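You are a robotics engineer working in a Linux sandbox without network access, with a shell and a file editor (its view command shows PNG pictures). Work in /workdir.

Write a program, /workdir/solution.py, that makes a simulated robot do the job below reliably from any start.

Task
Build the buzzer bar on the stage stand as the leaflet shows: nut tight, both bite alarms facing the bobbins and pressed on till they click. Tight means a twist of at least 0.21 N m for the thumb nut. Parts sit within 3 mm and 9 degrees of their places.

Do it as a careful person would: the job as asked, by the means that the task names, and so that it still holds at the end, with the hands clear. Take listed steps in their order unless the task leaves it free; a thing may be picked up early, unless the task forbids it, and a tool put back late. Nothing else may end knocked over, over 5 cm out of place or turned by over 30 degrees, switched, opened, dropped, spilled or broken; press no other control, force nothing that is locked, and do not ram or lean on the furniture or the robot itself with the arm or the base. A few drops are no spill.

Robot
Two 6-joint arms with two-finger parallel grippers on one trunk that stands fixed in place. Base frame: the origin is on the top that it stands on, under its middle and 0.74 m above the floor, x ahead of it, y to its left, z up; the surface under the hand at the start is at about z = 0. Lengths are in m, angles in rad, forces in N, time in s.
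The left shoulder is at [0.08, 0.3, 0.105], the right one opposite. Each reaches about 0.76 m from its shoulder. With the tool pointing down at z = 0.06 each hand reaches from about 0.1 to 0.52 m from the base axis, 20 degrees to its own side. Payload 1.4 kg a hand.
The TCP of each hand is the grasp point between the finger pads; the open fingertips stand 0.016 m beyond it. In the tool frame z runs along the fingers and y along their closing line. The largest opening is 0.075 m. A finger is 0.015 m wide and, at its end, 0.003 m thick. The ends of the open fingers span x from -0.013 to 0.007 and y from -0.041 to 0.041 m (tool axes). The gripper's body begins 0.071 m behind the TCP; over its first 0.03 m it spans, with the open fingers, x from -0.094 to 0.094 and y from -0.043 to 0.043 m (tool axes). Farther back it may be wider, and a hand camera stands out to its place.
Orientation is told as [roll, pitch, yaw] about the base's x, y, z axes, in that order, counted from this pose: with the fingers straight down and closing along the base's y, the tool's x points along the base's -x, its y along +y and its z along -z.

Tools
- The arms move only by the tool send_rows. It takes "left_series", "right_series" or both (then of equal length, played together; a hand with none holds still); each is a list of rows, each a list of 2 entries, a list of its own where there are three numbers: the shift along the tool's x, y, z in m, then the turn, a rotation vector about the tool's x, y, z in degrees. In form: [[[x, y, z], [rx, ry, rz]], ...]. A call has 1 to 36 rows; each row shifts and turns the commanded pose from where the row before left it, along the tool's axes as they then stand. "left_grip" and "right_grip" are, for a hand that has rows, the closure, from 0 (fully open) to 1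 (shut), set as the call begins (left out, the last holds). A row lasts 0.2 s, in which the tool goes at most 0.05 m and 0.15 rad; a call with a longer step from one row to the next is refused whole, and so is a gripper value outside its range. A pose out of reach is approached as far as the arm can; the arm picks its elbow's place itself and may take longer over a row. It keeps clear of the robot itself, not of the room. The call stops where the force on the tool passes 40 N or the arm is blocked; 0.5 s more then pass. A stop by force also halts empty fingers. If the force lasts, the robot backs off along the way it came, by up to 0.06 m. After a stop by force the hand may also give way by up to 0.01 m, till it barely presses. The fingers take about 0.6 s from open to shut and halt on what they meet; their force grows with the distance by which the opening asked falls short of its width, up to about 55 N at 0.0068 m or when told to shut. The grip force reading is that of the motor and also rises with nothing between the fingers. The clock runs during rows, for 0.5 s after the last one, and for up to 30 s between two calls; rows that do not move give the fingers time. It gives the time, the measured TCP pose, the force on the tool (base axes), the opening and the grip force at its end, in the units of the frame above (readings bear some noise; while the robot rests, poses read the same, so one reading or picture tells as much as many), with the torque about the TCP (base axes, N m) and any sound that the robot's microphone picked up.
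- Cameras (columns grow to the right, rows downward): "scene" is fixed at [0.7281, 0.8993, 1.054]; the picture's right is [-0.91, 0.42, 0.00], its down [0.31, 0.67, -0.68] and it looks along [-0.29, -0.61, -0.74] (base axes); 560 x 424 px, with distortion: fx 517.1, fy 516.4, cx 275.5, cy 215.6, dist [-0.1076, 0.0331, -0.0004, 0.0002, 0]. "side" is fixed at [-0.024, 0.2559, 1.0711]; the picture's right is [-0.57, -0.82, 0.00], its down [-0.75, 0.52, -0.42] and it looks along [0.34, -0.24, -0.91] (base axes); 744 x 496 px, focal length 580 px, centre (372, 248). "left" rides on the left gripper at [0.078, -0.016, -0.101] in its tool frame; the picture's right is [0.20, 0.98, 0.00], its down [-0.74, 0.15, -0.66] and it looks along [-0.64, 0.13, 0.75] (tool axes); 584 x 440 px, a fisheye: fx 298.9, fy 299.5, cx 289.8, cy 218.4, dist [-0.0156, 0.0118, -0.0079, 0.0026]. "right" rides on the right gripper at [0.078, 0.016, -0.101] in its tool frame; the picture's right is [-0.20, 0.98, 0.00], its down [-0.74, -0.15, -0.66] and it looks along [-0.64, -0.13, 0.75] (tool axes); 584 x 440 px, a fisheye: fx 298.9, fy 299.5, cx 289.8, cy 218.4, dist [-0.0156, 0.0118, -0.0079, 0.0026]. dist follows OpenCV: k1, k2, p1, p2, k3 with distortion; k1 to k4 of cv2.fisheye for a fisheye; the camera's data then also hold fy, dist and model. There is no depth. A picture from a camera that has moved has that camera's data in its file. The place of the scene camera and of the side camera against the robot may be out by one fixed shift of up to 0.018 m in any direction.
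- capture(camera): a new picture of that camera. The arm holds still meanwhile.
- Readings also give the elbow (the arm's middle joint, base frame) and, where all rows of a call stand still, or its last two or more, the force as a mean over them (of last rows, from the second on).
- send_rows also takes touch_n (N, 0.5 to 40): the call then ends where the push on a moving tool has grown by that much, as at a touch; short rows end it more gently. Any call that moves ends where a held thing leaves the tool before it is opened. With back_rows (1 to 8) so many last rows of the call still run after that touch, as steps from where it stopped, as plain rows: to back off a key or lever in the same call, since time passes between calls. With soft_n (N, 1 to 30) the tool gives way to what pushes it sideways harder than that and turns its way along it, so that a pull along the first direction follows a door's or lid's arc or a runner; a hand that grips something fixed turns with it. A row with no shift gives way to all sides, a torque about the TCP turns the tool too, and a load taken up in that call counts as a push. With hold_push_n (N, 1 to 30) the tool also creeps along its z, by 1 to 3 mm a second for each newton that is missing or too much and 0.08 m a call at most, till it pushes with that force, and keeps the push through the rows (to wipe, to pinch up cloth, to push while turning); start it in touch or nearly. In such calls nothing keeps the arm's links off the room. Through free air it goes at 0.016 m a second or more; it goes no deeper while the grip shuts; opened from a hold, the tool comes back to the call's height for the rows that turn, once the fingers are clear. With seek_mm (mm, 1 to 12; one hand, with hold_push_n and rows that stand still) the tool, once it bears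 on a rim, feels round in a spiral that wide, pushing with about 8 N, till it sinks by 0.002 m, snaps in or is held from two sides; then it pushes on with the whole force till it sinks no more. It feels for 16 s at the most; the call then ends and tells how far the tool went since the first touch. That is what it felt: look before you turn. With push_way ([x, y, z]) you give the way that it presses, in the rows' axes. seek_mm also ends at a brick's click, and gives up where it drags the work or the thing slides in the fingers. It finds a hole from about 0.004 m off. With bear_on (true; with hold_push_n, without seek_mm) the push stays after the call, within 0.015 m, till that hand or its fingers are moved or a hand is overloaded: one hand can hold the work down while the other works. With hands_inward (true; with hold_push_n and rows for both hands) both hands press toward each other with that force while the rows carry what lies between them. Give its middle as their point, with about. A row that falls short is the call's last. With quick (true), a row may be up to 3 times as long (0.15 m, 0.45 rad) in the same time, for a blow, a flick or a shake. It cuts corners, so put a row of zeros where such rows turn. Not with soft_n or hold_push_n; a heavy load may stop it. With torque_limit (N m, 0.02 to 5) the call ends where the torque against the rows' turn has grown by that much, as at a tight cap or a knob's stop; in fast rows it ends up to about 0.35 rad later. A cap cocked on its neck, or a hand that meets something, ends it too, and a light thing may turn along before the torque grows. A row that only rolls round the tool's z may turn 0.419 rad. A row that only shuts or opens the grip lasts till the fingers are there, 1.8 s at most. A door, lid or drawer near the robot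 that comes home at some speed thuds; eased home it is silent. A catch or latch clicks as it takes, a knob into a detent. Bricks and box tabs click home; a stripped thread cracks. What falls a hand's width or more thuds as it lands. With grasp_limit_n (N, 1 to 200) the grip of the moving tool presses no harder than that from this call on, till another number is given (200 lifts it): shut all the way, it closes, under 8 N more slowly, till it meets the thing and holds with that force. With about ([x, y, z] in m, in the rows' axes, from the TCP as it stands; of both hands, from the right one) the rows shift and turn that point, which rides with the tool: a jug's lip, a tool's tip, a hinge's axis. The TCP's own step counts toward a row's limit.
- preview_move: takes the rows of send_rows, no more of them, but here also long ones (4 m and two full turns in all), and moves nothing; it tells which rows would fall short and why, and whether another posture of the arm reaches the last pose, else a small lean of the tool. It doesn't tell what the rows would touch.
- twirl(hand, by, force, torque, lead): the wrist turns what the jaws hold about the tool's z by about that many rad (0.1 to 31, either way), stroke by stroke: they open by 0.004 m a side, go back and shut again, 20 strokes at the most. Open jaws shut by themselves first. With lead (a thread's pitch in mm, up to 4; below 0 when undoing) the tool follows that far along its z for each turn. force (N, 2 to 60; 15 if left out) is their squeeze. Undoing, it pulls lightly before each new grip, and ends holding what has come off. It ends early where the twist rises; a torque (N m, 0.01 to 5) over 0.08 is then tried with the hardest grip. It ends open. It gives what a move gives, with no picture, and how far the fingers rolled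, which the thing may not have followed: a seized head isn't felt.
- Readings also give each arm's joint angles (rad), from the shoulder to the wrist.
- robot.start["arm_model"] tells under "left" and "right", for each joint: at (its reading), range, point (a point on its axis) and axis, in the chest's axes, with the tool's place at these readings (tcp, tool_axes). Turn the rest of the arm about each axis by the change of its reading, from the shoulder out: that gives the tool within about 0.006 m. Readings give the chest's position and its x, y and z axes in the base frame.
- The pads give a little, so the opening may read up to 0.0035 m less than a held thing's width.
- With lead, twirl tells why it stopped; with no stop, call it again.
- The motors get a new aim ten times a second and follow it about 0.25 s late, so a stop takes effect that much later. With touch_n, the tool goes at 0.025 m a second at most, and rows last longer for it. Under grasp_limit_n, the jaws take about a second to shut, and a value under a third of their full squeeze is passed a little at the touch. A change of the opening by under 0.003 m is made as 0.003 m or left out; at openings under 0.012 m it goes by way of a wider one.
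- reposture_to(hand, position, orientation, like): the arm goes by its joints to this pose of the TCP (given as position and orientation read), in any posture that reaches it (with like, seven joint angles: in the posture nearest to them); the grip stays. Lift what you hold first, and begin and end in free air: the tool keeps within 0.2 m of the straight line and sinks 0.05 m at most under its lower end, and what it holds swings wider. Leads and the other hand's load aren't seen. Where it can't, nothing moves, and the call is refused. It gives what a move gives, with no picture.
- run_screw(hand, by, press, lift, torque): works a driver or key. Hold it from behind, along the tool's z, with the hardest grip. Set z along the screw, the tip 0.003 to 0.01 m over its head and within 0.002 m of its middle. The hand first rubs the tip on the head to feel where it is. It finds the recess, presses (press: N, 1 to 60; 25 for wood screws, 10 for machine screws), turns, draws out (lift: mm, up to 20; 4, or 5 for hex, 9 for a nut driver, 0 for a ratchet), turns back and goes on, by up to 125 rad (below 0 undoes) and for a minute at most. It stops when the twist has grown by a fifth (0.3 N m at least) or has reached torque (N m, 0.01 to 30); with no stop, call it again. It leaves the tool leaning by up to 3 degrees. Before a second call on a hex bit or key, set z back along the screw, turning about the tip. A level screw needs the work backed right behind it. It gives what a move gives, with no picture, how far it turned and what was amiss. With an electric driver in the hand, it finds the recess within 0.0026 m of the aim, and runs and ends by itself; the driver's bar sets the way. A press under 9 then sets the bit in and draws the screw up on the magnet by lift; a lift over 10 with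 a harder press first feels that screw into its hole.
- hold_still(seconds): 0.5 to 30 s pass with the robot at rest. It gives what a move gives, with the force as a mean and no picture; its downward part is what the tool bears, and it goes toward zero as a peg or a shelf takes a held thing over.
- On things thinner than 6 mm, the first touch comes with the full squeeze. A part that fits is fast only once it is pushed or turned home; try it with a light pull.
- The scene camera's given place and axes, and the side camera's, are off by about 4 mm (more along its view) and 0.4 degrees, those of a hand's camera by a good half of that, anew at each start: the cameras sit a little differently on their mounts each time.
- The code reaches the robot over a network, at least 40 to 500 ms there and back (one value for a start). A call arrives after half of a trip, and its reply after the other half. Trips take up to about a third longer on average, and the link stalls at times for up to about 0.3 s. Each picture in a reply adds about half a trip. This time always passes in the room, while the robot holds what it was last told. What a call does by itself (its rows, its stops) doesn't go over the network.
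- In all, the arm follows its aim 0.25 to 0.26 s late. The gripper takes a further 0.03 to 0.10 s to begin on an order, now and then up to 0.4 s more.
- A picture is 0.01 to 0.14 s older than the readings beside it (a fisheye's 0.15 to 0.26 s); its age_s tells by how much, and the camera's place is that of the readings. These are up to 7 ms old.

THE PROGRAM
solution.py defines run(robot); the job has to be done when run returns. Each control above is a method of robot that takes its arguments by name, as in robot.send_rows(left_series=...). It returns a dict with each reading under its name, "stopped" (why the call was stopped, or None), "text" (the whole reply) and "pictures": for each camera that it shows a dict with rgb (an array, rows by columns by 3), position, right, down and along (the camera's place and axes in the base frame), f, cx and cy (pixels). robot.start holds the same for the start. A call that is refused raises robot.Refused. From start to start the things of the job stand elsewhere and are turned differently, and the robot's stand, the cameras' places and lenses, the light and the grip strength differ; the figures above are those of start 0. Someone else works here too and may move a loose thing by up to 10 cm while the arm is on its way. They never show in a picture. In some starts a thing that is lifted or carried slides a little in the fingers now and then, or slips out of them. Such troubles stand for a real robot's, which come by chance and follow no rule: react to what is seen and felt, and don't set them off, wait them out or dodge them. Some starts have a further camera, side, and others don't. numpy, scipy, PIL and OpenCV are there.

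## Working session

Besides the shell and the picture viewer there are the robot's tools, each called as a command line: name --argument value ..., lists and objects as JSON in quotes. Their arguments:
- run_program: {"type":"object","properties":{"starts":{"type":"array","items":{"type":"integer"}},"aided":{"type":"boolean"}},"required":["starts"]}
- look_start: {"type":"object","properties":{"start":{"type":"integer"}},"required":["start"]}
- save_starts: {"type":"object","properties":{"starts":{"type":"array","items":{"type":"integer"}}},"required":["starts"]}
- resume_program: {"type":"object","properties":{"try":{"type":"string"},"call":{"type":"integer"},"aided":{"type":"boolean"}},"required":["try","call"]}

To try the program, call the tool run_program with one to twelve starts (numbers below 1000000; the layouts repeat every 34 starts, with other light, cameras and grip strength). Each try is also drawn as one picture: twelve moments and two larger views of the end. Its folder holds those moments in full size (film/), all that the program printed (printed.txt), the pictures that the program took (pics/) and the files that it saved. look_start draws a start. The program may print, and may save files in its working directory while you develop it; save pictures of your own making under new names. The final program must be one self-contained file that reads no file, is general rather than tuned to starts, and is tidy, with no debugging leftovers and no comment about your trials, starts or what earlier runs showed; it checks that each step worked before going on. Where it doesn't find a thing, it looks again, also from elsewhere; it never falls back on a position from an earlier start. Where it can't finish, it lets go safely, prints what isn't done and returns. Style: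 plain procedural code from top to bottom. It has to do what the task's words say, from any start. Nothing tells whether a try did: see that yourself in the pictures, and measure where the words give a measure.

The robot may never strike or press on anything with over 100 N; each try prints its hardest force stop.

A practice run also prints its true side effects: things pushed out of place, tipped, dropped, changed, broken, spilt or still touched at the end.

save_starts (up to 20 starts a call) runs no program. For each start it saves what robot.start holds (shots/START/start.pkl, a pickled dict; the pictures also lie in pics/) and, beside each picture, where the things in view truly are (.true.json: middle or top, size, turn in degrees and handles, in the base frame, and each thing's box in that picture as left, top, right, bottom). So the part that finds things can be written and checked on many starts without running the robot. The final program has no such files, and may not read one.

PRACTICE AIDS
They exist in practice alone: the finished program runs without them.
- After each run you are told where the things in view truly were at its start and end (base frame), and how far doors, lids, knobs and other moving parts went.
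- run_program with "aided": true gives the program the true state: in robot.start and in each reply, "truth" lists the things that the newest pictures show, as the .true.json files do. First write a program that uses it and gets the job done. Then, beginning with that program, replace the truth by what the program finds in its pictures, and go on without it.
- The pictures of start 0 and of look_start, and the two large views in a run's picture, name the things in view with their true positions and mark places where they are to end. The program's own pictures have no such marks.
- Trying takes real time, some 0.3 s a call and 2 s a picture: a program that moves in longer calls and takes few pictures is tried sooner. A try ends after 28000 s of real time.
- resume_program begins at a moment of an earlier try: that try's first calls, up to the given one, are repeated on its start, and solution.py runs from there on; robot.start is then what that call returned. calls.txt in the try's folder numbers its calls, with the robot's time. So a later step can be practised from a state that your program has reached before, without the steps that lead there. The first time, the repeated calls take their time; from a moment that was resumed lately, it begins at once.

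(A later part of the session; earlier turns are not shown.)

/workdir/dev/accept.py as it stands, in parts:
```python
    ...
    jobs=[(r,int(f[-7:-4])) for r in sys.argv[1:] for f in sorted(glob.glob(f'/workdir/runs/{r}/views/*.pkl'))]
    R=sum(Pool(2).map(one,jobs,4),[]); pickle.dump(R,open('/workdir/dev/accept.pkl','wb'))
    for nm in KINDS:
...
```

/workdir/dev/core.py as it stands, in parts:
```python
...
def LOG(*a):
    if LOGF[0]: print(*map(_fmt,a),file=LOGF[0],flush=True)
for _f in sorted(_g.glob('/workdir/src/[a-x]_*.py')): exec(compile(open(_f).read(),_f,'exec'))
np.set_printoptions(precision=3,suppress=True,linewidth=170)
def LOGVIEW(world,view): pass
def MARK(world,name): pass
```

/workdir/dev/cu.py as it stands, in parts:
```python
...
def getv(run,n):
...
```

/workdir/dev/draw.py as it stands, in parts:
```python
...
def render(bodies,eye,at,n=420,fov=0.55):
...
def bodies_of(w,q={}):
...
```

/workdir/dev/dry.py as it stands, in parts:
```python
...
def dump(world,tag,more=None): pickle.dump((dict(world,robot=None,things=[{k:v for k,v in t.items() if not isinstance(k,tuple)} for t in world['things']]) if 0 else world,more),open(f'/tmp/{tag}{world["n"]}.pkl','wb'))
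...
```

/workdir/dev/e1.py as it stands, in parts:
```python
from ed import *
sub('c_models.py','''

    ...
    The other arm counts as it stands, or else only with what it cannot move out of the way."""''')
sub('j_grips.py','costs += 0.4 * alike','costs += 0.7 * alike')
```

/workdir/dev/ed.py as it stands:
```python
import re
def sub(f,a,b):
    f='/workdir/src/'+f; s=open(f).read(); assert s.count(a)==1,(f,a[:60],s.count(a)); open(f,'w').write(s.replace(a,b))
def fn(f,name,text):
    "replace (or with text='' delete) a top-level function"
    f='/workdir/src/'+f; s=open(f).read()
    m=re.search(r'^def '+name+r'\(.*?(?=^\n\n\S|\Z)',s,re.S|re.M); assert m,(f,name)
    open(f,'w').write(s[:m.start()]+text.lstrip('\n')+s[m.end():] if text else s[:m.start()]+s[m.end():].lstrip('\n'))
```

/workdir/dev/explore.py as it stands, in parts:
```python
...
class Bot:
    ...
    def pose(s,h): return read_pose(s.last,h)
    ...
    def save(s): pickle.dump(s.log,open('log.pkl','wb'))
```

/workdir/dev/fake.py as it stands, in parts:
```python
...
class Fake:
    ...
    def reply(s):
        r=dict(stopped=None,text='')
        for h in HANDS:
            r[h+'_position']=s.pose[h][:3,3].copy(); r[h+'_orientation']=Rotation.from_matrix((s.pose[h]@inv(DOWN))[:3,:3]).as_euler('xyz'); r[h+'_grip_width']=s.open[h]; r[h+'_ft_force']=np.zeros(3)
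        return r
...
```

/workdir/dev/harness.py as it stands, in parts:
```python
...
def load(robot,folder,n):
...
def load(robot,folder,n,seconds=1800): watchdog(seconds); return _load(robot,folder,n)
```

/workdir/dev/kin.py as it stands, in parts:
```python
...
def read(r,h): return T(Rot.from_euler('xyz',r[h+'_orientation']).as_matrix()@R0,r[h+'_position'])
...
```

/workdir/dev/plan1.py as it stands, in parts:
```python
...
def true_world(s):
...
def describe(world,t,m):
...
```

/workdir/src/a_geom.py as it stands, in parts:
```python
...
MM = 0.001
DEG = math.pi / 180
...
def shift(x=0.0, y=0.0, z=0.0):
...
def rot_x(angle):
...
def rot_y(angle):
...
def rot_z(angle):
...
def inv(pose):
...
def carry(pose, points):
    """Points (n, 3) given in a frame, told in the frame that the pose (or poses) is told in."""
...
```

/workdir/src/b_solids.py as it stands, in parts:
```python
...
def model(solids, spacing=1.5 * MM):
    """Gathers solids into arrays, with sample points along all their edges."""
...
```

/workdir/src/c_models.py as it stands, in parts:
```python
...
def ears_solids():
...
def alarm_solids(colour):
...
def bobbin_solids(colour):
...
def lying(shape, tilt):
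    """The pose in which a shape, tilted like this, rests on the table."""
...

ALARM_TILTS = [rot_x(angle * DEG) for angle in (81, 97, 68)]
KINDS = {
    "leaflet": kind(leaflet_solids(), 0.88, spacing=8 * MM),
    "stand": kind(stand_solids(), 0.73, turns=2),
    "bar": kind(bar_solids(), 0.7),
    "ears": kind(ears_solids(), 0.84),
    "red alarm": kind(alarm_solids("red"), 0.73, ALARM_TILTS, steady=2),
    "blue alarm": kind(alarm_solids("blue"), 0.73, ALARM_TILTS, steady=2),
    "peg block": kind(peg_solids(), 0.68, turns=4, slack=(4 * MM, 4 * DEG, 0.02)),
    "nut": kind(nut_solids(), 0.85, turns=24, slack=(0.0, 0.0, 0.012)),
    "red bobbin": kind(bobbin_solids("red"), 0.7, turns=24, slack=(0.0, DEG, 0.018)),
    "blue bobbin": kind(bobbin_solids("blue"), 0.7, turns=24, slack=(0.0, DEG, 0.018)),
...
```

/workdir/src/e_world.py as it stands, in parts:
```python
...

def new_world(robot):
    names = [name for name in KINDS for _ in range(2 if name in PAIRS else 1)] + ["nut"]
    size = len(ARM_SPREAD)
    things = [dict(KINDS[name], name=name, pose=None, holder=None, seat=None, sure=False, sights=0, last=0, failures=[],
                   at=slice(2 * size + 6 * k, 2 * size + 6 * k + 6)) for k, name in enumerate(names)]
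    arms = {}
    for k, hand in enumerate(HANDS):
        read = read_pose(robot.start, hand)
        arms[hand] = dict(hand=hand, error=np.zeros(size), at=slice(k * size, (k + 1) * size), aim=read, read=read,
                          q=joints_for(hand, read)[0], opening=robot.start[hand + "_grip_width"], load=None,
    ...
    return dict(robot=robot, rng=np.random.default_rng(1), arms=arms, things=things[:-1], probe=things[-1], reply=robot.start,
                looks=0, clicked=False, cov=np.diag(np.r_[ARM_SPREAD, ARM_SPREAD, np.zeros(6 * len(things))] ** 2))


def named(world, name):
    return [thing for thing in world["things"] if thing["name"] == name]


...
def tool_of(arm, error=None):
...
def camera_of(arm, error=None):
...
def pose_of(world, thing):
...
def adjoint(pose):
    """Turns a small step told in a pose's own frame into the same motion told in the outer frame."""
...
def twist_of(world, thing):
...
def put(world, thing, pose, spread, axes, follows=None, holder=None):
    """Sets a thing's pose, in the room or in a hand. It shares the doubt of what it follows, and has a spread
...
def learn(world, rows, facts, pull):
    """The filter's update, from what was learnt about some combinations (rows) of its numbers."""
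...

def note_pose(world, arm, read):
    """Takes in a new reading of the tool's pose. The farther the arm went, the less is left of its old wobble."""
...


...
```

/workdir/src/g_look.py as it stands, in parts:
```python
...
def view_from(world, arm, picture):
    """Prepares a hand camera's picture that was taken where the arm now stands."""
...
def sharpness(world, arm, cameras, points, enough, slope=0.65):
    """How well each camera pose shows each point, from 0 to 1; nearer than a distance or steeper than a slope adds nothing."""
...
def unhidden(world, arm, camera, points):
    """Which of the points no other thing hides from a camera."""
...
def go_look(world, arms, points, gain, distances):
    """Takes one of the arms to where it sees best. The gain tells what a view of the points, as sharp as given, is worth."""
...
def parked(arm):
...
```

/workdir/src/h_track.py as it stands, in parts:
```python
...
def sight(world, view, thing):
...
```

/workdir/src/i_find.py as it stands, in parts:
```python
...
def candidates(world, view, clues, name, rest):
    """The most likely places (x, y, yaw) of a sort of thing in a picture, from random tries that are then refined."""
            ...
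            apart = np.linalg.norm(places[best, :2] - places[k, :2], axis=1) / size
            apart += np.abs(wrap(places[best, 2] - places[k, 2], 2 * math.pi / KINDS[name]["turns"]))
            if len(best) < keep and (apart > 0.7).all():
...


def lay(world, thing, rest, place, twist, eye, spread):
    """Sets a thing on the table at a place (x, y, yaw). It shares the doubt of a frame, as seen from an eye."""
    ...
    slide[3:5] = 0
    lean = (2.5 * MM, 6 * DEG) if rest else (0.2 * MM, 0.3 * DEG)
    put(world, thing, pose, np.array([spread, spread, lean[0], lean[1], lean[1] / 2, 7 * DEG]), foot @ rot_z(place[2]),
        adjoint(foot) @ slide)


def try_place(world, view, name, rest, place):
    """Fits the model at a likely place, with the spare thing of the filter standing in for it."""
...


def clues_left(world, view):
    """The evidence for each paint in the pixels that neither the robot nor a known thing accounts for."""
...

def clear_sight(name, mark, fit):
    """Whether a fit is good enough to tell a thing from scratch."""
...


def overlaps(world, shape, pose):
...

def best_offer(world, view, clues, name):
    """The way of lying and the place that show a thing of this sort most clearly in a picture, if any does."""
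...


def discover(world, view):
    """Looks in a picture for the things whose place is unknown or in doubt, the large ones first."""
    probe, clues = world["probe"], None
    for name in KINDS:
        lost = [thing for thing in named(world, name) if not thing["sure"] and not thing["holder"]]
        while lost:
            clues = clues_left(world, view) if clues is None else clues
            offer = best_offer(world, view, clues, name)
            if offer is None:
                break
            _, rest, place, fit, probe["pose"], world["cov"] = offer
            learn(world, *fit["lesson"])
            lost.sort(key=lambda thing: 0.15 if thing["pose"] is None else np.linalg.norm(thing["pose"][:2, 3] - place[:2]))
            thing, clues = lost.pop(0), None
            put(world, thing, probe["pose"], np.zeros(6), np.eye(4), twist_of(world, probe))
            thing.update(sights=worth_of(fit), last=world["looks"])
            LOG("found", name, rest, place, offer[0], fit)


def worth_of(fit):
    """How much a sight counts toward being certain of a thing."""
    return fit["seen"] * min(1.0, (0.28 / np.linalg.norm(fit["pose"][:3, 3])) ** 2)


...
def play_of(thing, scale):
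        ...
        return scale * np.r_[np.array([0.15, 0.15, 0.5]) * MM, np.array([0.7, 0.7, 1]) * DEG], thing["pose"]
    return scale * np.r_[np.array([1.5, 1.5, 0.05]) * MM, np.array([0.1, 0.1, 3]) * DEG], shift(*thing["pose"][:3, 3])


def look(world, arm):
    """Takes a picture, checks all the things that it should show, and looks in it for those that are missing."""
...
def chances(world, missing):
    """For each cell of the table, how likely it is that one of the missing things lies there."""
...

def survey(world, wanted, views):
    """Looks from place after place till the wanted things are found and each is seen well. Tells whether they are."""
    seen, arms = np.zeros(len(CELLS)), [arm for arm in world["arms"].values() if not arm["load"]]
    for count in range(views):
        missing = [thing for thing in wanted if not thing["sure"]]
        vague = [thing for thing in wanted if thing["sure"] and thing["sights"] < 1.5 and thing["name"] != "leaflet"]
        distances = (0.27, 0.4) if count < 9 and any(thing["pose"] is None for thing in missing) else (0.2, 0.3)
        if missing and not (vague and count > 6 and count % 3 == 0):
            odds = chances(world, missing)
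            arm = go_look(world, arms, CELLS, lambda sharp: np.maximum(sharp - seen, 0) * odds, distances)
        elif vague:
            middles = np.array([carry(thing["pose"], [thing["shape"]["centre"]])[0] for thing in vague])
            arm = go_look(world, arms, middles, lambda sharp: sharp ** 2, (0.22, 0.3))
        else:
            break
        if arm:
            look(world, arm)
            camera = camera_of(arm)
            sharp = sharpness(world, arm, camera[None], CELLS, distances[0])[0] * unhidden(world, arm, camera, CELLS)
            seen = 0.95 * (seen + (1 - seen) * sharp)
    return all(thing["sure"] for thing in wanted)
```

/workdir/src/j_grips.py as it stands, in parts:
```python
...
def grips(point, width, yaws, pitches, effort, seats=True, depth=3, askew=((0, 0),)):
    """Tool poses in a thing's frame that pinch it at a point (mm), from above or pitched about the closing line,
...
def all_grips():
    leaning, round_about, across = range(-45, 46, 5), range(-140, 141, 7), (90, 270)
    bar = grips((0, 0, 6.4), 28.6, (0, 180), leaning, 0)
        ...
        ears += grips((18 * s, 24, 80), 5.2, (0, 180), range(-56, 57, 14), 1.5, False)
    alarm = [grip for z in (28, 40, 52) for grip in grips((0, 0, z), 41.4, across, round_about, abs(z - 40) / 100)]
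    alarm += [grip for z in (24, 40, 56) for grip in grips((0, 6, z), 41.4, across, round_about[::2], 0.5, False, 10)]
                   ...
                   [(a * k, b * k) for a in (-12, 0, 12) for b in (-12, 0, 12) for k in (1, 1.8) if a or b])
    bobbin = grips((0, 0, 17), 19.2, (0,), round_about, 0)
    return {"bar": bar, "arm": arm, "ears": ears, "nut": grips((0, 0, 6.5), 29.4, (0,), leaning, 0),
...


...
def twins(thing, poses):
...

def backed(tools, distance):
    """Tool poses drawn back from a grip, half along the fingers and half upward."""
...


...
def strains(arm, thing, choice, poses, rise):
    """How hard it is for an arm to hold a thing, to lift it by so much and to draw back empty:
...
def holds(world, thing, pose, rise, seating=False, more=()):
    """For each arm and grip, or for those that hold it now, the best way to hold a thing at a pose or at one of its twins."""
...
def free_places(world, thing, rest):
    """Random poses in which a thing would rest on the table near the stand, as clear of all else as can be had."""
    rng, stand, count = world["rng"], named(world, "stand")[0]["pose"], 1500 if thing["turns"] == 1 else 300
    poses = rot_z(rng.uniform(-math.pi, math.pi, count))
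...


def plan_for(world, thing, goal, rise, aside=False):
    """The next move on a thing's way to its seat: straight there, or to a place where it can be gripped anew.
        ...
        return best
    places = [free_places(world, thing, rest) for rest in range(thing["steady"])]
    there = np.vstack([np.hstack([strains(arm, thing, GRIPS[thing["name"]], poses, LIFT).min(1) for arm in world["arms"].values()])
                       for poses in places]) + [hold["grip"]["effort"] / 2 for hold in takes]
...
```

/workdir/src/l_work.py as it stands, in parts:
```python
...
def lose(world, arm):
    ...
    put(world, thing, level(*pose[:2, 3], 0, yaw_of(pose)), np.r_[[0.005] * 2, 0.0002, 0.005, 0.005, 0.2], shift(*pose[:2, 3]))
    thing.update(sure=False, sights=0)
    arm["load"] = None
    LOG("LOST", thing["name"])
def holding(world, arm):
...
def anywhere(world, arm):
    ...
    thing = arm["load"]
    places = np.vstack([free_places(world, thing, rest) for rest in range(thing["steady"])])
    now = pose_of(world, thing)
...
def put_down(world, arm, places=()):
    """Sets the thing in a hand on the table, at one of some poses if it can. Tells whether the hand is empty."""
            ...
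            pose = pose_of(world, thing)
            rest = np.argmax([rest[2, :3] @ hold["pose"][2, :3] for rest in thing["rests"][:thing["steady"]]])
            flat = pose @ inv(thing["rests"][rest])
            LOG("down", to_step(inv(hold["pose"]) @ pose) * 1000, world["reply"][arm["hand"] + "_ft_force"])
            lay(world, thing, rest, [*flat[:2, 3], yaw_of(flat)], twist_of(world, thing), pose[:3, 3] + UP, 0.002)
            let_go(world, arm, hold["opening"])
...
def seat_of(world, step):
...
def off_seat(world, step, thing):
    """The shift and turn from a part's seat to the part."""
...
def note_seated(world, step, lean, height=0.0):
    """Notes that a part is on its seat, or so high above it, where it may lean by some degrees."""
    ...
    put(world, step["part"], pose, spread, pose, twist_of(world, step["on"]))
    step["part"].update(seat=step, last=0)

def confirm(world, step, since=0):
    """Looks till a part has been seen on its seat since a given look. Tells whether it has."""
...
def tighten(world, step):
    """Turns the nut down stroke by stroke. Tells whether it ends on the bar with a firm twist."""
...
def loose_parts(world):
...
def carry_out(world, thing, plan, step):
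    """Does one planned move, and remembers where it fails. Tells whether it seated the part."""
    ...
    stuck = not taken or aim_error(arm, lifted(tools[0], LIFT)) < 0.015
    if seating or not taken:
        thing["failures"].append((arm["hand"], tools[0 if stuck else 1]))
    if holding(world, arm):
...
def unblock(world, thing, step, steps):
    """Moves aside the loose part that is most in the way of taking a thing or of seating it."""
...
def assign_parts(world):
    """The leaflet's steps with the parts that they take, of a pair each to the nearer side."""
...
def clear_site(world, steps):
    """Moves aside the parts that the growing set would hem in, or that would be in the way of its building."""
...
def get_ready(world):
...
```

```bash
cd /workdir/dev; cat > e2.py <<'E'
from ed import *
fn('c_models.py','kind','''
def kind(solids, clear, tilts=(), steady=1, toppled=(), turns=1, spacing=1.5 * MM, slack=(0.0, 0.0, 0.006)):
    """A sort of thing: its shape, the share of its edges that shows in a clear sight of it, the ways it usually lies,
    how many of them need no prop, the ways it lies after a fall (degrees about x, then y), how many turns about z
    leave it the same, and by what shift, turn and share of its distance a fit of it may be out."""
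    shape = model(solids, spacing)
    rests = [lying(shape, rot_y(y * DEG) @ rot_x(x * DEG)) for x, y in (*tilts, *toppled)]
    return dict(shape=shape, clear=clear, steady=steady, usual=1 + len(tilts), rests=[np.eye(4)] + rests,
                turns=turns, slack=slack)
''')
sub('c_models.py','''ALARM_TILTS = [rot_x(angle * DEG) for angle in (81, 97, 68)]''','''ALARM_TILTS = ((81, 0), (97, 0), (68, 0))
ALARM_FALLS = ((-90, 0), (0, 90), (0, -90), (180, 0))
EARS_FALLS = ((-91, 0), (106, 0), (97, 68), (97, -68), (180, 89), (180, -89))''')
sub('c_models.py','kind(ears_solids(), 0.84)','kind(ears_solids(), 0.84, toppled=EARS_FALLS)')
for c in('red','blue'):
    sub('c_models.py',f'kind(alarm_solids("{c}"), 0.73, ALARM_TILTS, steady=2)',f'kind(alarm_solids("{c}"), 0.73, ALARM_TILTS, 2, ALARM_FALLS)')
    sub('c_models.py',f'kind(bobbin_solids("{c}"), 0.7, turns=24',f'kind(bobbin_solids("{c}"), 0.7, toppled=[(90, 0)], turns=24')
fn('a_geom.py','blend','')
sub('e_world.py','''sure=False, sights=0, last=0, failures=[],
                   at=slice(''','''sure=False, sights=0, last=0, failures=[],
                   fallen=False, hint=None, at=slice(''')
sub('e_world.py','looks=0, clicked=False, cov=','looks=0, clicked=False, leniency=0.0,\n                cov=')
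sub('e_world.py','''def note_pose(''','''def ground(world, thing):
    """Tells the filter that a fallen thing touches the table, unless it seems to lie on top of something."""
    points = carry(thing["pose"], thing["shape"]["points"])
    lowest = points[:, 2].min()
    if lowest < 0.0045:
        x, y, _ = points[points[:, 2] < lowest + 0.0015].mean(0)
        learn(world, np.array([[0, 0, 1, y, -x, 0]]) @ twist_of(world, thing), np.eye(1) / MM ** 2 * 4, -np.array([lowest]) / MM ** 2 * 4)


def note_pose(''')
sub('e_world.py','''def named(world''','''def overdue(world):
    return world["reply"]["t"] > TIME_ALLOWED


def named(world''')
sub('e_world.py','''

def new_world(''','''TIME_ALLOWED = 2700


def new_world(''')
sub('i_find.py','''2 * math.pi / KINDS[name]["turns"]))''','''2 * math.pi / (1 if rest else KINDS[name]["turns"])))''')
sub('i_find.py','''    lean = (2.5 * MM, 6 * DEG) if rest else (0.2 * MM, 0.3 * DEG)
    put(world, thing, pose, np.array([spread, spread, lean[0], lean[1], lean[1] / 2, 7 * DEG]), foot @ rot_z(place[2]),
        adjoint(foot) @ slide)''','''    lean = (3.5 * MM, 7 * DEG, 6 * DEG) if thing["fallen"] else (2.5 * MM, 6 * DEG, 3 * DEG) if rest else (0.2 * MM, 0.3 * DEG, 0.15 * DEG)
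    put(world, thing, pose, np.array([spread, spread, *lean, 7 * DEG]), foot @ rot_z(place[2]), adjoint(foot) @ slide)''')
fn('i_find.py','try_place','''
def try_place(world, view, name, rest, place, dropped):
    """Fits the model at a likely place, with the spare thing of the filter standing in for it."""
    probe = world["probe"]
    probe.update(KINDS[name], fallen=dropped or rest >= KINDS[name]["usual"])
    lay(world, probe, rest, place, view["twist"], camera_of(view["arm"])[:3, 3], 0.002 + 0.06 * probe["shape"]["size"])
    return sight(world, view, probe)
''')
fn('i_find.py','clear_sight','''
def clarity(name, mark, fit):
    """Above zero for a fit that is good enough to tell a thing from scratch, a little below for one worth another look."""
    sort = KINDS[name]
    if fit is None or fit["seen"] < 0.45 or fit["length"] < 30:
        return -1.0
    if fit["colour"] < 0.2 and np.isin(sort["shape"]["paint"], (RED, BLUE)).any():
        return -1.0
    margin = fit["share"] - sort["clear"] + 0.3 * min(mark - 0.55, 0.2) + 0.3 * min(fit["agreement"] - 0.5, 0)
    return margin if fit["seen"] > 0.65 and fit["length"] > 45 else min(margin, -0.1)
''')
fn('i_find.py','best_offer','''
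def best_offer(world, view, clues, lost):
    """The way of lying and the place that show one of some lost things of a sort best in a picture, if any does.
    A thing that was known before may have fallen over."""
    offers, name, sort = [], lost[0]["name"], lost[0]
    for rest in range(len(sort["rests"]) if any(thing["pose"] is not None for thing in lost) else sort["usual"]):
        for mark, place in candidates(world, view, clues, name, rest):
            fit = try_place(world, view, name, rest, place, any(thing["fallen"] for thing in lost)) if mark > 0.33 else None
            margin = clarity(name, mark, fit)
            if margin > -0.14 and not overlaps(world, sort["shape"], camera_of(view["arm"]) @ fit["pose"]):
                clear = margin > -world["leniency"]
                offers.append(dict(rank=clear + mark + fit["share"] - 0.06 * (rest >= sort["steady"]), clear=clear, place=place,
                                   fit=fit, probe=dict(world["probe"]), cov=world["cov"].copy()))
    return max(offers, key=lambda offer: offer["rank"], default=None)
''')
fn('i_find.py','discover','''
def discover(world, view):
    """Looks in a picture for the things whose place is unknown or in doubt, the large ones first."""
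    probe, clues = world["probe"], None
    for name in KINDS:
        lost = [thing for thing in named(world, name) if not thing["sure"] and not thing["holder"]]
        while lost:
            clues = clues_left(world, view) if clues is None else clues
            offer = best_offer(world, view, clues, lost)
            if offer is None:
                break
            lost.sort(key=lambda thing: 0.15 if thing["pose"] is None else np.linalg.norm(thing["pose"][:2, 3] - offer["place"][:2]))
            LOG("found" if offer["clear"] else "hint", name, offer["place"], offer["probe"]["pose"][2, :3], offer["rank"], offer["fit"])
            if not offer["clear"]:
                lost[0]["hint"] = np.r_[offer["place"][:2], 0.015]
                break
            probe.update(offer["probe"])
            world["cov"] = offer["cov"]
            learn(world, *offer["fit"]["lesson"])
            thing, clues = lost.pop(0), None
            put(world, thing, probe["pose"], np.zeros(6), np.eye(4), twist_of(world, probe))
            thing.update(sights=worth_of(offer["fit"]) - probe["fallen"], last=world["looks"], fallen=probe["fallen"], hint=None)
''')
sub('i_find.py','''    return scale * np.r_[np.array([1.5, 1.5, 0.05]) * MM, np.array([0.1, 0.1, 3]) * DEG], shift(*thing["pose"][:3, 3])''',
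'''    rise, lean = (1.0, 2.0) if thing["fallen"] else (0.05, 0.1)
    return scale * np.r_[np.array([1.5, 1.5, rise]) * MM, np.array([lean, lean, 3]) * DEG], shift(*thing["pose"][:3, 3])''')
fn('i_find.py','survey','''
def survey(world, wanted, views):
    """Looks from place after place till the wanted things are found and each is seen well. Tells whether they are.
    The longer it takes, the less clear a sight has to be."""
    seen, arms = np.zeros(len(CELLS)), [arm for arm in world["arms"].values() if not arm["load"]]
    for count in range(0 if overdue(world) else views):
        missing = [thing for thing in wanted if not thing["sure"]]
        hinted = [thing for thing in missing if thing["hint"] is not None]
        vague = [thing for thing in wanted if thing["sure"] and thing["sights"] < 1.5 and thing["name"] != "leaflet"]
        unseen = [thing["name"] for thing in missing if thing["pose"] is None]
        distances = (0.27, 0.4) if (unseen and count < 9) or any(name in UNSEEN for name in unseen) else (0.2, 0.3)
        world["leniency"] = float(np.clip(0.005 * (count - 5), 0, 0.08))
        if hinted and count % 2 and (count > 4 or not unseen):
            arm = go_look(world, arms, np.array([thing["hint"] for thing in hinted]), lambda sharp: sharp ** 2, distances)
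            for thing in hinted:
                thing["hint"] = None
        elif missing and not (vague and count > 6 and count % 3 == 0):
            odds = chances(world, missing)
            arm = go_look(world, arms, CELLS, lambda sharp: np.maximum(sharp - seen, 0) * odds, distances)
        elif vague:
            middles = np.array([carry(thing["pose"], [thing["shape"]["centre"]])[0] for thing in vague])
            arm = go_look(world, arms, middles, lambda sharp: sharp ** 2, (0.22, 0.3))
        else:
            break
        if arm:
            look(world, arm)
            camera = camera_of(arm)
            sharp = sharpness(world, arm, camera[None], CELLS, distances[0])[0] * unhidden(world, arm, camera, CELLS)
            seen = 0.95 * (seen + (1 - seen) * sharp)
    world["leniency"] = 0.0
    for thing in wanted:
        if thing["sure"] and thing["fallen"]:
            ground(world, thing)
    return all(thing["sure"] for thing in wanted)
''')
sub('j_grips.py','''    alarm = [grip for z in (28, 40, 52)''','''        ears += grips((18 * s, 24, 65), 5.2, (0, 180), steep, 2.5, False, 9)
    ears += [grip for z in (20, 65) for grip in grips((0, 24, z), 41.2, across, steep, 1.5, False, 12)]
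    ears += grips((0, -2, 3.4), 25.4, across, steep, 1.5, False, 10) + grips((0, 21, 3.4), 47, across, steep, 1.5, False, 10)
    alarm = [grip for z in (28, 40, 52)''')
sub('j_grips.py','''    leaning, round_about, across = range(-45, 46, 5), range(-140, 141, 7), (90, 270)''','''    leaning, steep, round_about, across = range(-45, 46, 5), range(-90, 91, 6), range(-140, 141, 7), (90, 270)''')
sub('j_grips.py','''    bobbin = grips((0, 0, 17), 19.2, (0,), round_about, 0)''','''    alarm += grips((0, 0, 26), 27.4, (0, 180), round_about, 1.5, False, 8) + grips((0, 0, 57), 27.4, (0, 180), round_about, 2.0, False, 10)
    bobbin = grips((0, 0, 17), 19.2, (0,), round_about, 0) + grips((0, 0, 15), 19.2, (0,), range(-90, 91, 4), 0.5, depth=11)''')
sub('l_work.py','''    thing.update(sure=False, sights=0)
    arm["load"] = None''','''    thing.update(sure=False, sights=0, fallen=True)
    arm["load"] = None''')
sub('l_work.py','''            lay(world, thing, rest, [*flat''','''            thing["fallen"] = False
            lay(world, thing, rest, [*flat''')
sub('l_work.py','''step["part"].update(seat=step, last=0)''','''step["part"].update(seat=step, last=0, fallen=False)''')
sub('l_work.py','''    if seating or not taken:
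        thing["failures"]''','''    if thing["sure"] and (seating or not taken):
        thing["failures"]''')
fn('l_work.py','do_step','''
def fell_on_post(world, step):
    """Whether a part that slipped out right over its post is seen to have slid down it."""
    thing = step["part"]
    if thing["sure"] or "alarm" in thing["name"] or np.hypot(*off_seat(world, step, thing)[:2]) > 0.006:
        return False
    note_seated(world, step, 3.5, step["stop"] * (thing["name"] == "nut"))
    return True


def do_step(world, step, steps):
    """Finds a step's part and fits it, with as many moves as it takes. Tells whether it is seen to be in its place."""
    thing = step["part"]
    for _ in range(14):
        survey(world, [part for part in loose_parts(world) if not part["sure"]], 4)
        if overdue(world) or thing["holder"] or not survey(world, [thing], 26):
            return False
        plan = plan_for(world, thing, seat_of(world, step), step["top"] + HOVER)
        if plan is None:
            LOG("no plan", thing["name"])
            thing["sights"] = 0
            unblock(world, thing, step, steps)
        elif carry_out(world, thing, plan, step) or fell_on_post(world, step):
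            for earlier in steps if "alarm" in thing["name"] else ():
                if earlier["part"]["seat"] and earlier is not step and (earlier["at"][:2] == step["at"][:2]).all():
                    note_seated(world, earlier, 0.7)
            if confirm(world, step):
                return thing["name"] != "nut" or tighten(world, step) or tighten(world, step)
            thing.update(seat=None, sure=False, sights=0, fallen=True)
    return False
''')
E
python3 e2.py; cat > ../src/y_run.py <<'E'


def build(world):
    """Does the leaflet's steps in their order, and checks the whole set at the end. Tells what is left undone."""
    if not get_ready(world):
        return ["the whole set; not found: " + ", ".join(t["name"] for t in world["things"] if not t["sure"])]
    steps = assign_parts(world)
    clear_site(world, steps)
    for number, step in enumerate(steps):
        if not do_step(world, step, steps):
            return [later["part"]["name"] for later in steps[number:]]
    undone, since = [], world["looks"]
    for step in steps:
        thing = step["part"]
        if not confirm(world, step, since):
            if "bobbin" in thing["name"]:
                thing.update(seat=None, sure=False, sights=0, fallen=True)
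            if thing["seat"] or not do_step(world, step, steps):
                undone.append(thing["name"] + " (not seen in its place)")
    return undone


def stand_down(world):
    """Puts down whatever is still held and takes both hands clear."""
    for arm in world["arms"].values():
        if holding(world, arm):
            put_down(world, arm)
    for arm in world["arms"].values():
        go(world, arm, parked(arm))


def run(robot):
    world = new_world(robot)
    try:
        undone = build(world)
    except robot.Refused as refusal:
        undone = [f"the rest of the set, since a move was refused: {refusal}"]
    stand_down(world)
    print("Not done: " + "; ".join(undone) if undone else "The buzzer bar is built.")
E
mv ../src/y_run.py ../src/m_run.py
cat > build.py <<'E'
# src -> solution.py; "log" keeps the dev logging (not for the final program)
import glob,re,sys,ast
text=''.join(open(f).read() for f in sorted(glob.glob('/workdir/src/[a-x]_*.py')))
head=open('/workdir/src/0_head.txt').read()
text=head+re.sub(r'^ *(LOG|LOGVIEW|MARK)\(.*\n','',text,flags=re.M)
ast.parse(text); open('/workdir/solution.py','w').write(text)
names=[n.name for n in ast.parse(text).body if isinstance(n,ast.FunctionDef)]
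print(len(text.split('\n')),'lines; unused:',[n for n in names if len(re.findall(r'\b'+n+r'\b',text))<2 and n!='run'],'twice:',{n for n in names if names.count(n)>1},'longest',max(map(len,text.split('\n'))))
E
cat > ../src/0_head.txt <<'E'
"""Builds the buzzer bar on the stage stand: bar, thumb nut, bobbin arms, snag ears, bite alarms, bobbins.

The hand cameras find the things by fitting solid models to the edges in their pictures. One Kalman filter learns
from these fits both where the things are and how far the arms' readings are out. Each part is picked up, set down
and gripped anew where it has to be, lined up over its post while the other hand watches, slid on and checked.
"""
E
sed -i 's/r=dict(stopped=None,text=.."\?)/&/; s/r=dict(stopped=None,text=/r=dict(t=0,stopped=None,text=/' fake.py; python3 build.py
cat > t9.py <<'E'
from plan1 import *
import core
from multiprocessing import Pool
def one(job):
    s,name,rest=job; world=true_world(s); steps=assign_parts(world); rng=np.random.default_rng(s+rest)
    k=[st['part']['name'] for st in steps].index(name)
    for st in steps[:k]: st['part']['pose']=st['nominal']; st['part']['seat']=st
    st=steps[k]; t=st['part']; P=free_places(world,t,rest); t['pose']=P[rng.integers(len(P))]; txt=''; t0=time.time()
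    for n in range(5):
        m=plan_for(world,t,st['nominal'],st['top']+HOVER); txt+=describe(world,t,m)+(f"w{m[0]['grip']['width']*1000:.0f} " if m else '')
        if not m or m[2]: break
        t['pose']=m[1]['pose']
    return f'{name[:9]} {rest} s{s} {txt} {time.time()-t0:.0f}s'
jobs=[(s,n,r) for n,R in(('ears',range(1,7)),('blue alarm',range(4,8)),('red bobbin',[1,1])) for r in R for s in(0,2,7)]
for r in Pool(2).imap(one,jobs): print(r,flush=True)
E
OMP_NUM_THREADS=1 timeout 500 python3 t9.py
```

```text
2267 lines; unused: ['tilt_of', 'doubt_of'] twice: set() longest 143
ears 1 s0 NONE r=0.23 1s
ears 1 s2 l36:0.2>w25 l-28:0.2w41  5s
ears 1 s7 NONE r=0.29 1s
ears 2 s0 NONE r=0.40 1s
ears 2 s2 NONE r=0.43 0s
ears 2 s7 NONE r=0.50 1s
ears 3 s0 NONE r=0.28 1s
ears 3 s2 NONE r=0.39 0s
ears 3 s7 NONE r=0.12 1s
ears 4 s0 NONE r=0.25 1s
ears 4 s2 l42:0.2>w5 l-28:0.1w41  2s
ears 4 s7 NONE r=0.19 1s
ears 5 s0 l-66:0.7>w5 l-28:0.2w41  4s
ears 5 s2 r56:0.1>w5 l-21:0.2w41  4s
ears 5 s7 NONE r=0.23 1s
ears 6 s0 l-42:0.1>w5 l-28:0.2w41  4s
ears 6 s2 NONE r=0.57 0s
ears 6 s7 NONE r=0.23 1s
blue alar 4 s0 NONE r=0.20 3s
blue alar 4 s2 l42:0.2>w41 l-42:0.5w41  7s
blue alar 4 s7 l42:0.1>w41 l-42:0.3w41  7s
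blue alar 5 s0 NONE r=0.16 3s
blue alar 5 s2 r42:0.3>w27 r-21:0.1>w41 l-42:0.8w41  26s
blue alar 5 s7 l-49:0.4>w27 l-42:0.3w41  3s
blue alar 6 s0 r-49:0.4>w27 r-42:0.3w41  4s
blue alar 6 s2 NONE r=0.36 1s
blue alar 6 s7 NONE r=0.36 2s
blue alar 7 s0 NONE r=0.22 2s
blue alar 7 s2 NONE r=0.27 2s
blue alar 7 s7 NONE r=0.15 2s
red bobbi 1 s0 r-74:0.3w19  2s
red bobbi 1 s2 l62:0.4w19  2s
red bobbi 1 s7 NONE r=0.43 2s
red bobbi 1 s0 r-74:0.3w19  2s
red bobbi 1 s2 l62:0.4w19  2s
red bobbi 1 s7 NONE r=0.43 3s
```

```bash
cd /workdir/dev; cat > e3.py <<'E'
from ed import *
sub('j_grips.py','''def backed(''','''def rest_of(thing, pose):
    """The way of lying that a pose is nearest to, and the twin of the pose that lies so."""
    poses = twins(thing, pose)
    alike = poses[:, 2, :3] @ np.array([rest[2, :3] for rest in thing["rests"]]).T
    twin, rest = np.unravel_index(np.argmax(alike), alike.shape)
    return rest, poses[twin]


def rests_for(world, thing):
    """The ways in which a thing may be put down. One that has fallen over may be left lying for a while."""
    rest = rest_of(thing, pose_of(world, thing))[0]
    return [*range(thing["steady"]), *({rest, thing["usual"]} if rest >= thing["usual"] else ())]


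def backed(''')
sub('j_grips.py','''for rest in range(thing["steady"])]
    there''','''for rest in rests_for(world, thing)]
    there''')
sub('j_grips.py','''1500 if thing["turns"] == 1 else 300''','''1500 if thing["turns"] == 1 else 300 + 300 * rest''')
sub('l_work.py','''for rest in range(thing["steady"])])''','''for rest in rests_for(world, thing)])''')
sub('l_work.py','''            rest = np.argmax([rest[2, :3] @ hold["pose"][2, :3] for rest in thing["rests"][:thing["steady"]]])
            flat = pose @ inv(thing["rests"][rest])
''','''            rest, twin = rest_of(thing, hold["pose"])
            flat = pose @ inv(hold["pose"]) @ twin @ inv(thing["rests"][rest])
''')
sub('l_work.py','''thing["fallen"] = False
''','''thing["fallen"] = rest >= thing["usual"]
''')
fn('e_world.py','doubt_of','')
fn('a_geom.py','tilt_of','')
E
python3 e3.py; cat >> core.py <<'E'
def tilt_of(pose): return math.acos(np.clip(pose[2, 2], -1, 1))
E
OMP_NUM_THREADS=1 timeout 570 python3 t9.py
```

```text
ears 1 s0 r-90:0.1>w41 l36:0.2>w25 l-28:0.2w41  13s
ears 1 s2 l36:0.2>w25 l-28:0.2w41  5s
ears 1 s7 l-90:0.2>w41 l-48:0.1>w25 l-21:0.2w41  4s
ears 2 s0 NONE r=0.40 1s
ears 2 s2 NONE r=0.43 0s
ears 2 s7 NONE r=0.50 1s
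ears 3 s0 NONE r=0.28 1s
ears 3 s2 NONE r=0.39 1s
ears 3 s7 l-84:0.2>w5 l-56:0.3>w5 l-21:0.2w41  3s
ears 4 s0 l-90:0.2>w5 r42:0.4>w5 l-28:0.1w41  9s
ears 4 s2 l42:0.2>w5 l-28:0.1w41  2s
ears 4 s7 l-90:0.7>w5 l42:0.2>w5 l-21:0.2w41  4s
ears 5 s0 l-66:0.7>w5 l-28:0.2w41  4s
ears 5 s2 r56:0.1>w5 l-21:0.2w41  4s
ears 5 s7 NONE r=0.23 1s
ears 6 s0 l-42:0.1>w5 l-28:0.2w41  4s
ears 6 s2 NONE r=0.57 0s
ears 6 s7 l-90:0.2>w5 l-42:0.4>w5 l-21:0.2w41  5s
blue alar 4 s0 r112:0.2>w41 r-77:0.3w41  6s
blue alar 4 s2 l42:0.2>w41 l-42:0.5w41  7s
blue alar 4 s7 l42:0.1>w41 l-42:0.3w41  7s
blue alar 5 s0 l-91:0.7>w27 r42:0.3>w27 l-42:0.3w41  21s
blue alar 5 s2 r42:0.3>w27 r-21:0.1>w41 l-42:0.4w41  20s
blue alar 5 s7 l-49:0.4>w27 l-42:0.3w41  4s
blue alar 6 s0 r-49:0.4>w27 r-42:0.3w41  5s
blue alar 6 s2 l56:0.4>w27 l42:0.3>w27 l-35:1.1w41  14s
blue alar 6 s7 l-140:0.3>w27 r42:0.3>w27 l-42:0.3w41  16s
blue alar 7 s0 r140:0.5>w27 r-133:0.1>w41 l-77:0.4w41  15s
blue alar 7 s2 r112:0.7>w21 l49:0.2>w41 l-42:0.5w41  24s
blue alar 7 s7 r131:1.1>w50 l126:0.8>w21 l49:0.3>w41 l-42:0.3w41  20s
red bobbi 1 s0 l-62:0.4w19  2s
red bobbi 1 s2 NONE r=0.57 2s
red bobbi 1 s7 l42:0.4w19  3s
red bobbi 1 s0 l-62:0.4w19  2s
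red bobbi 1 s2 NONE r=0.57 2s
red bobbi 1 s7 l42:0.4w19  3s
```

```bash
cd /workdir/dev; cat > e4.py <<'E'
from ed import *
sub('j_grips.py','range(-90, 91, 6), range(-140','range(-114, 115, 6), range(-140')
sub('j_grips.py','''ears += grips((18 * s, 24, 65), 5.2, (0, 180), steep, 2.5, False, 9)''','''ears += [grip for z in (45, 85) for grip in grips((18 * s, 24, z), 5.2, (0, 180), steep, 2.5, False, 9)]''')
sub('j_grips.py','for z in (20, 65) for grip in grips((0, 24, z), 41.2, across, steep','for z in (25, 65, 88) for grip in grips((0, 24, z), 41.2, across, steep')
E
python3 e4.py; sed -i "s/^jobs=.*/jobs=[(s,'ears',r) for r in (2,3,5) for s in(0,2,7,9)]/" t9.py; OMP_NUM_THREADS=1 timeout 300 python3 t9.py
```

```text
ears 2 s0 r-114:0.2>w47 l56:1.2>w41 r-49:0.1w41  20s
ears 2 s2 l-114:0.2>w47 r60:0.2>w41 l-21:0.2w41  16s
ears 2 s7 NONE r=0.50 1s
ears 2 s9 NONE r=0.60 1s
ears 3 s0 NONE r=0.28 2s
ears 3 s2 l114:0.6>w5 l42:0.3>w5 l-28:0.1w41  6s
ears 3 s7 l-72:0.9>w5 l-21:0.2w41  3s
ears 3 s9 l42:0.2>w5 l-21:0.2w41  3s
ears 5 s0 l-72:0.4>w5 l-28:0.2w41  5s
ears 5 s2 r56:0.1>w5 l-21:0.2w41  5s
ears 5 s7 l102:0.3>w5 r42:0.9>w5 l-21:0.2w41  8s
ears 5 s9 l-56:0.6>w5 l-28:0.1w41  5s
```

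```bash
cd /workdir/dev; OMP_NUM_THREADS=1 timeout 300 python3 dry.py 5 33; grep -v "^lined\|^lower\|^at grip\|^closed\|^go\|^wring\|^turned" /tmp/dry33.txt | cut -c1-120 | head -30
```

```text
5 76s rows 1905 picks 17 noroute 0 noplan 0 failed [] watch [0.36 0.16 0.36 0.44 0.2  0.2  0.21 0.26 0.18 0.15]
33 89s rows 594 picks 6 noroute 0 noplan 14 failed [1] watch [0.5]
site nut inf inf True
PICK ears left 0.067 0.063 0.000 [-0.     0.023  0.068 -1.948  1.948  0.486] [0.527 0.102 0.068]
PUT ears [0.493 0.329 0.   ]
down [ 0.004  0.043 -1.511  0.057 -0.69  -0.172] [0. 0. 0.]
site arm 0.142 1.330 True
PICK arm right 0.139 0.048 0.000 [ 0.     0.001  0.018  2.177 -2.177  0.095] [ 0.404 -0.169  0.018]
PUT arm [ 0.171 -0.072  0.   ]
down [-0.022  0.03  -1.542 -0.447 -0.394  0.729] [0. 0. 0.]
site ears 0.253 0.317 False
site red alarm 0.246 0.246 False
site blue alarm 0.422 3.336 True
PICK blue alarm left 0.288 0.054 0.209 [ 0.002  0.012  0.047  1.619 -1.767  0.523] [ 0.371 -0.067  0.036]
PUT blue alarm [0.167 0.102 0.   ]
down [-0.07  -0.023 -1.515  0.051  0.831  0.073] [0. 0. 0.]
PICK bar right 0.087 0.051 0.000 [-0.001  0.     0.018  0.     3.054  0.   ] [0.274 0.032 0.018]
PUT bar [ 0.249 -0.356  0.   ]
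down [ 0.021  0.04  -1.519 -0.464 -0.8    0.213] [0. 0. 0.]
PICK bar right 0.072 0.051 0.000 [ 0.003 -0.     0.019 -3.094  0.     0.546] [ 0.248 -0.359  0.019]
FIT bar 0.362
watch 0.501 0.958 0.949 0.256
SEATED bar True [0. 0. 0.] [0. 0. 0.]
no plan nut
PICK red alarm left 0.159 0.063 0.000 [ 0.     0.003  0.041  1.374  1.374 -1.093] [0.423 0.173 0.022]
PUT red alarm [0.212 0.309 0.013]
down [-0.01  -1.522 -0.219 -0.871 -0.289  0.751] [0. 0. 0.]
no plan nut
no plan nut
no plan nut
no plan nut
no plan nut
```

```bash
cd /workdir/dev; cat > t8.py <<'E'
from plan1 import *
from draw import *
w=true_world(33); t=named(w,'nut')[0]; S=named(w,'stand')[0]['pose']; print(t['pose'][:3,3],(inv(S)@t['pose'])[:3,3],S[:3,3],(inv(named(w,'leaflet')[0]['pose'])@t['pose'])[:3,3])
for a in w['arms'].values():
    a['q']=parked(a); s=strains(a,t,GRIPS['nut'],t['pose'][None],LIFT)[0]; print(a['hand'],(s<np.inf).sum(),s.min())
    for drop in ('none','stand','leaflet','ears','blue alarm','red alarm','peg block'):
        w2=dict(w,things=[x for x in w['things'] if x['name']!=drop]); print('  ',drop,min(h['cost'] for h in holds(w2,t,t['pose'],LIFT) if h['arm'] is a))
p=t['pose'][:3,3]; V.save(render(bodies_of(w),p+[-0.1,0,0.45],p,500))
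E
OMP_NUM_THREADS=1 timeout 300 python3 t8.py
```

```text
[ 0.452 -0.008  0.   ] [-0.034  0.026  0.   ] [ 0.426 -0.042  0.   ] [-0.023 -0.257  0.   ]
left 104 0.026453807477546953
   none inf
   stand 0.05559450842125879
   leaflet inf
   ears inf
   blue alarm inf
   red alarm inf
   peg block inf
right 117 0.027304590729798198
   none inf
   stand 0.0359291440999458
   leaflet inf
   ears inf
   blue alarm inf
   red alarm inf
   peg block inf
```

View /workdir/pics/a.png

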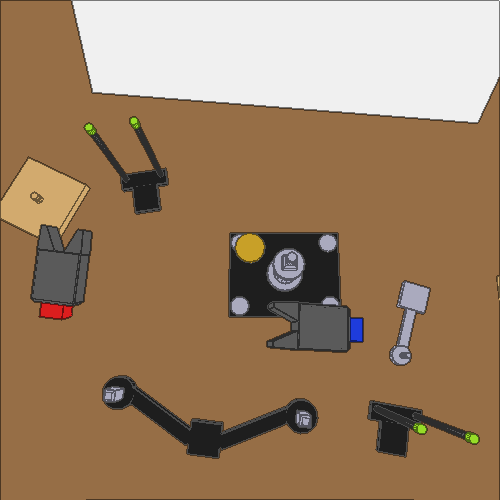

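```bash
cd /workdir/dev; cat > devtail.txt <<'E'


# ---- development logging
import faulthandler, os, pickle, time
np.set_printoptions(precision=3, suppress=True, linewidth=170)
LOGF = [None]
def tilt_of(pose): return math.acos(np.clip(pose[2, 2], -1, 1))
def _fmt(a):
    if isinstance(a,dict) and 'share' in a: return '{'+' '.join(f'{k[:3]}={a[k]:.2f}' for k in('share','agreement','colour','seen') if k in a)+f" len={a['length']:.0f} step={np.linalg.norm(a['step']):.1f}"+'}'
    return f'{a:.3f}' if isinstance(a,(float,np.floating)) else str(a)
def LOG(*a): print(*map(_fmt,a),file=LOGF[0],flush=True)
class Counted:
    def __init__(s,robot,n=0): s.r=robot; s.n=n; s.start=robot.start; s.Refused=robot.Refused; s.truth=None
    def __getattr__(s,k):
        f=getattr(s.r,k)
        def g(**a):
            s.n+=1; r=f(**a); s.truth=r.get('truth') or s.truth
            if r.get('heard'): LOG('HEARD',s.n,r['heard'])
            return r
        return g
def LOGVIEW(world,view):
    arm=view['arm']; os.makedirs('views',exist_ok=True); R=world['robot']
    S=[(t['name'],pose_of(world,t),t['sure'],t['last']==world['looks']) for t in world['things'] if t['pose'] is not None]
    pic=dict(view['picture']); pic['rgb']=cv2.imencode('.png',pic['rgb'])[1]
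    pickle.dump(dict(pic=pic,C=camera_of(arm),things=S,truth=R.truth,n=R.n,t=world['reply'].get('t'),hand=arm['hand'],tool=tool_of(arm),opening=arm['opening']),open(f"views/{world['looks']:03d}.pkl",'wb'))
def MARK(world,name):
    R=world['robot']; os.makedirs('marks',exist_ok=True); LOG('MARK',name,R.n,world['reply'].get('t'),'look',world['looks'])
    strip=lambda t:{k:t.pop(k) for k in list(t) if k in('shape','rests') or isinstance(k,tuple)}
    kept=[strip(t) for t in world['things']+[world['probe']]]
    pickle.dump(dict(world,robot=None,reply={k:v for k,v in world['reply'].items() if k!='pictures'}),open(f'marks/{R.n}.pkl','wb'))
    for t,k in zip(world['things']+[world['probe']],kept): t.update(k)
_do_step,_run=do_step,run
def do_step(world,step,steps):
    world['steps']=steps; MARK(world,'step '+step['part']['name']); done=_do_step(world,step,steps)
    if not done: MARK(world,'FAILED')
    return done
def run(robot):
    faulthandler.dump_traceback_later(4200,exit=True); LOGF[0]=open('log.txt','w'); _run(Counted(robot)); LOG('END cpu',time.process_time())
E
cat > build.py <<'E'
# src -> solution.py; "log" keeps the dev logging (not for the final program); further args are extra tails
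import glob,re,sys,ast
text=open('/workdir/src/0_head.txt').read()+''.join(open(f).read() for f in sorted(glob.glob('/workdir/src/[a-x]_*.py')))
clean=re.sub(r'^ *(LOG|LOGVIEW|MARK)\(.*\n','',text,flags=re.M)
names=[n.name for n in ast.parse(clean).body if isinstance(n,ast.FunctionDef)]
print(len(clean.split('\n')),'lines; unused:',[n for n in names if len(re.findall(r'\b'+n+r'\b',clean))<2 and n!='run'],'twice:',{n for n in names if names.count(n)>1},'longest',max(map(len,clean.split('\n'))))
out=text+''.join(open('/workdir/dev/'+f).read() for f in ['devtail.txt']+sys.argv[2:]) if sys.argv[1:2]==['log'] else clean
ast.parse(out); open('/workdir/solution.py','w').write(out)
E
python3 build.py log; python3 -m pyflakes ../solution.py 2>&1 | head
cat > t9.py <<'E'
from harness import *
from cu import getv
world=pickle.load(open('/workdir/runs/015_start2/marks/50.pkl','rb')); LOGF[0]=sys.stdout
for t in world['things']+[world['probe']]: t.update(KINDS[t['name']],fallen=False,hint=None)
world['leniency']=0
for n in (13,22):
    d=getv('015_start2',n); discover(world,view_from(world,world['arms'][d['hand']],d['pic']))
for t in world['things']:
    if t['name'] in('red alarm','blue bobbin','ears'): t.update(sure=False,fallen=True)
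t0=time.time(); discover(world,view_from(world,world['arms'][d['hand']],d['pic'])); print(time.time()-t0)
for t in world['things']:
    if t['sure'] and t['fallen']: z=t['pose'][2,3]; ground(world,t); print(t['name'],z,t['pose'][2,3],tilt_of(t['pose'])/DEG)
E
OMP_NUM_THREADS=1 timeout 300 python3 t9.py
```

```text
2272 lines; unused: [] twice: set() longest 143
python3.13: No module named pyflakes
hint ears [0.122 0.209 2.323] [0. 0. 1.] 1.290 {sha=0.88 agr=0.79 col=0.00 see=0.79 len=420 step=1.6}
found ears [0.117 0.209 2.478] [0. 0. 1.] 2.362 {sha=0.94 agr=0.56 col=0.00 see=0.83 len=466 step=0.2}
found ears [0.12  0.207 2.293] [0. 0. 1.] 2.337 {sha=0.94 agr=0.57 col=0.00 see=0.84 len=472 step=1.6}
hint red alarm [ 0.257  0.337 -0.031] [-1.  0.  0.] 1.281 {sha=0.90 agr=0.69 col=0.78 see=0.56 len=150 step=5.6}
found blue bobbin [0.069 0.049 2.853] [0. 0. 1.] 2.674 {sha=0.74 agr=0.84 col=0.75 see=1.00 len=243 step=1.3}
5.118309259414673
ears -0.00015144494760584284 1.4213658703027759e-05 0.0935898491004785
blue bobbin -0.0006953431119393277 0.0007623287023548754 4.634017082059278
```

```bash
cd /workdir/dev; cat > e5.py <<'E'
from ed import *
import re
fn('e_world.py','ground','')
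s=open('/workdir/src/j_grips.py').read()
moved=''.join(re.search(r'^def '+n+r'\(.*?(?=^\n\n\S|\Z)',s,re.S|re.M).group(0)+'\n\n' for n in('twins','rest_of'))
fn('j_grips.py','twins',''); fn('j_grips.py','rest_of','')
sub('i_find.py','def try_place(',moved+'''def ground(world, thing):
    """Tells the filter that a fallen thing lies flat on the table or, if it seems to be propped, only touches it."""
    (rest, pose), points = rest_of(thing, thing["pose"]), thing["shape"]["points"]
    feet = carry(pose, points[carry(thing["rests"][rest], points)[:, 2] < 0.001])
    if np.abs(feet[:, 2]).max() > 0.0045:
        feet = carry(pose, points[[carry(pose, points)[:, 2].argmin()]])
    if feet[:, 2].min() < 0.0045:
        rows = np.array([[0, 0, 1, y, -x, 0] for x, y, _ in feet]) @ twist_of(world, thing)
        weight = 12 / MM ** 2 / len(feet)
        learn(world, rows, weight * np.eye(len(feet)), -weight * feet[:, 2])


def try_place(''')
E
python3 e5.py;  OMP_NUM_THREADS=1 timeout 300 python3 t9.py | tail -2; python3 build.py log
```

```text
ears -0.00015144494760584284 -1.8120501336838928e-05 0.07874923554904535
blue bobbin -0.0006957864480122439 -5.102582074198729e-06 2.208640185070724
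2275 lines; unused: [] twice: set() longest 143
```

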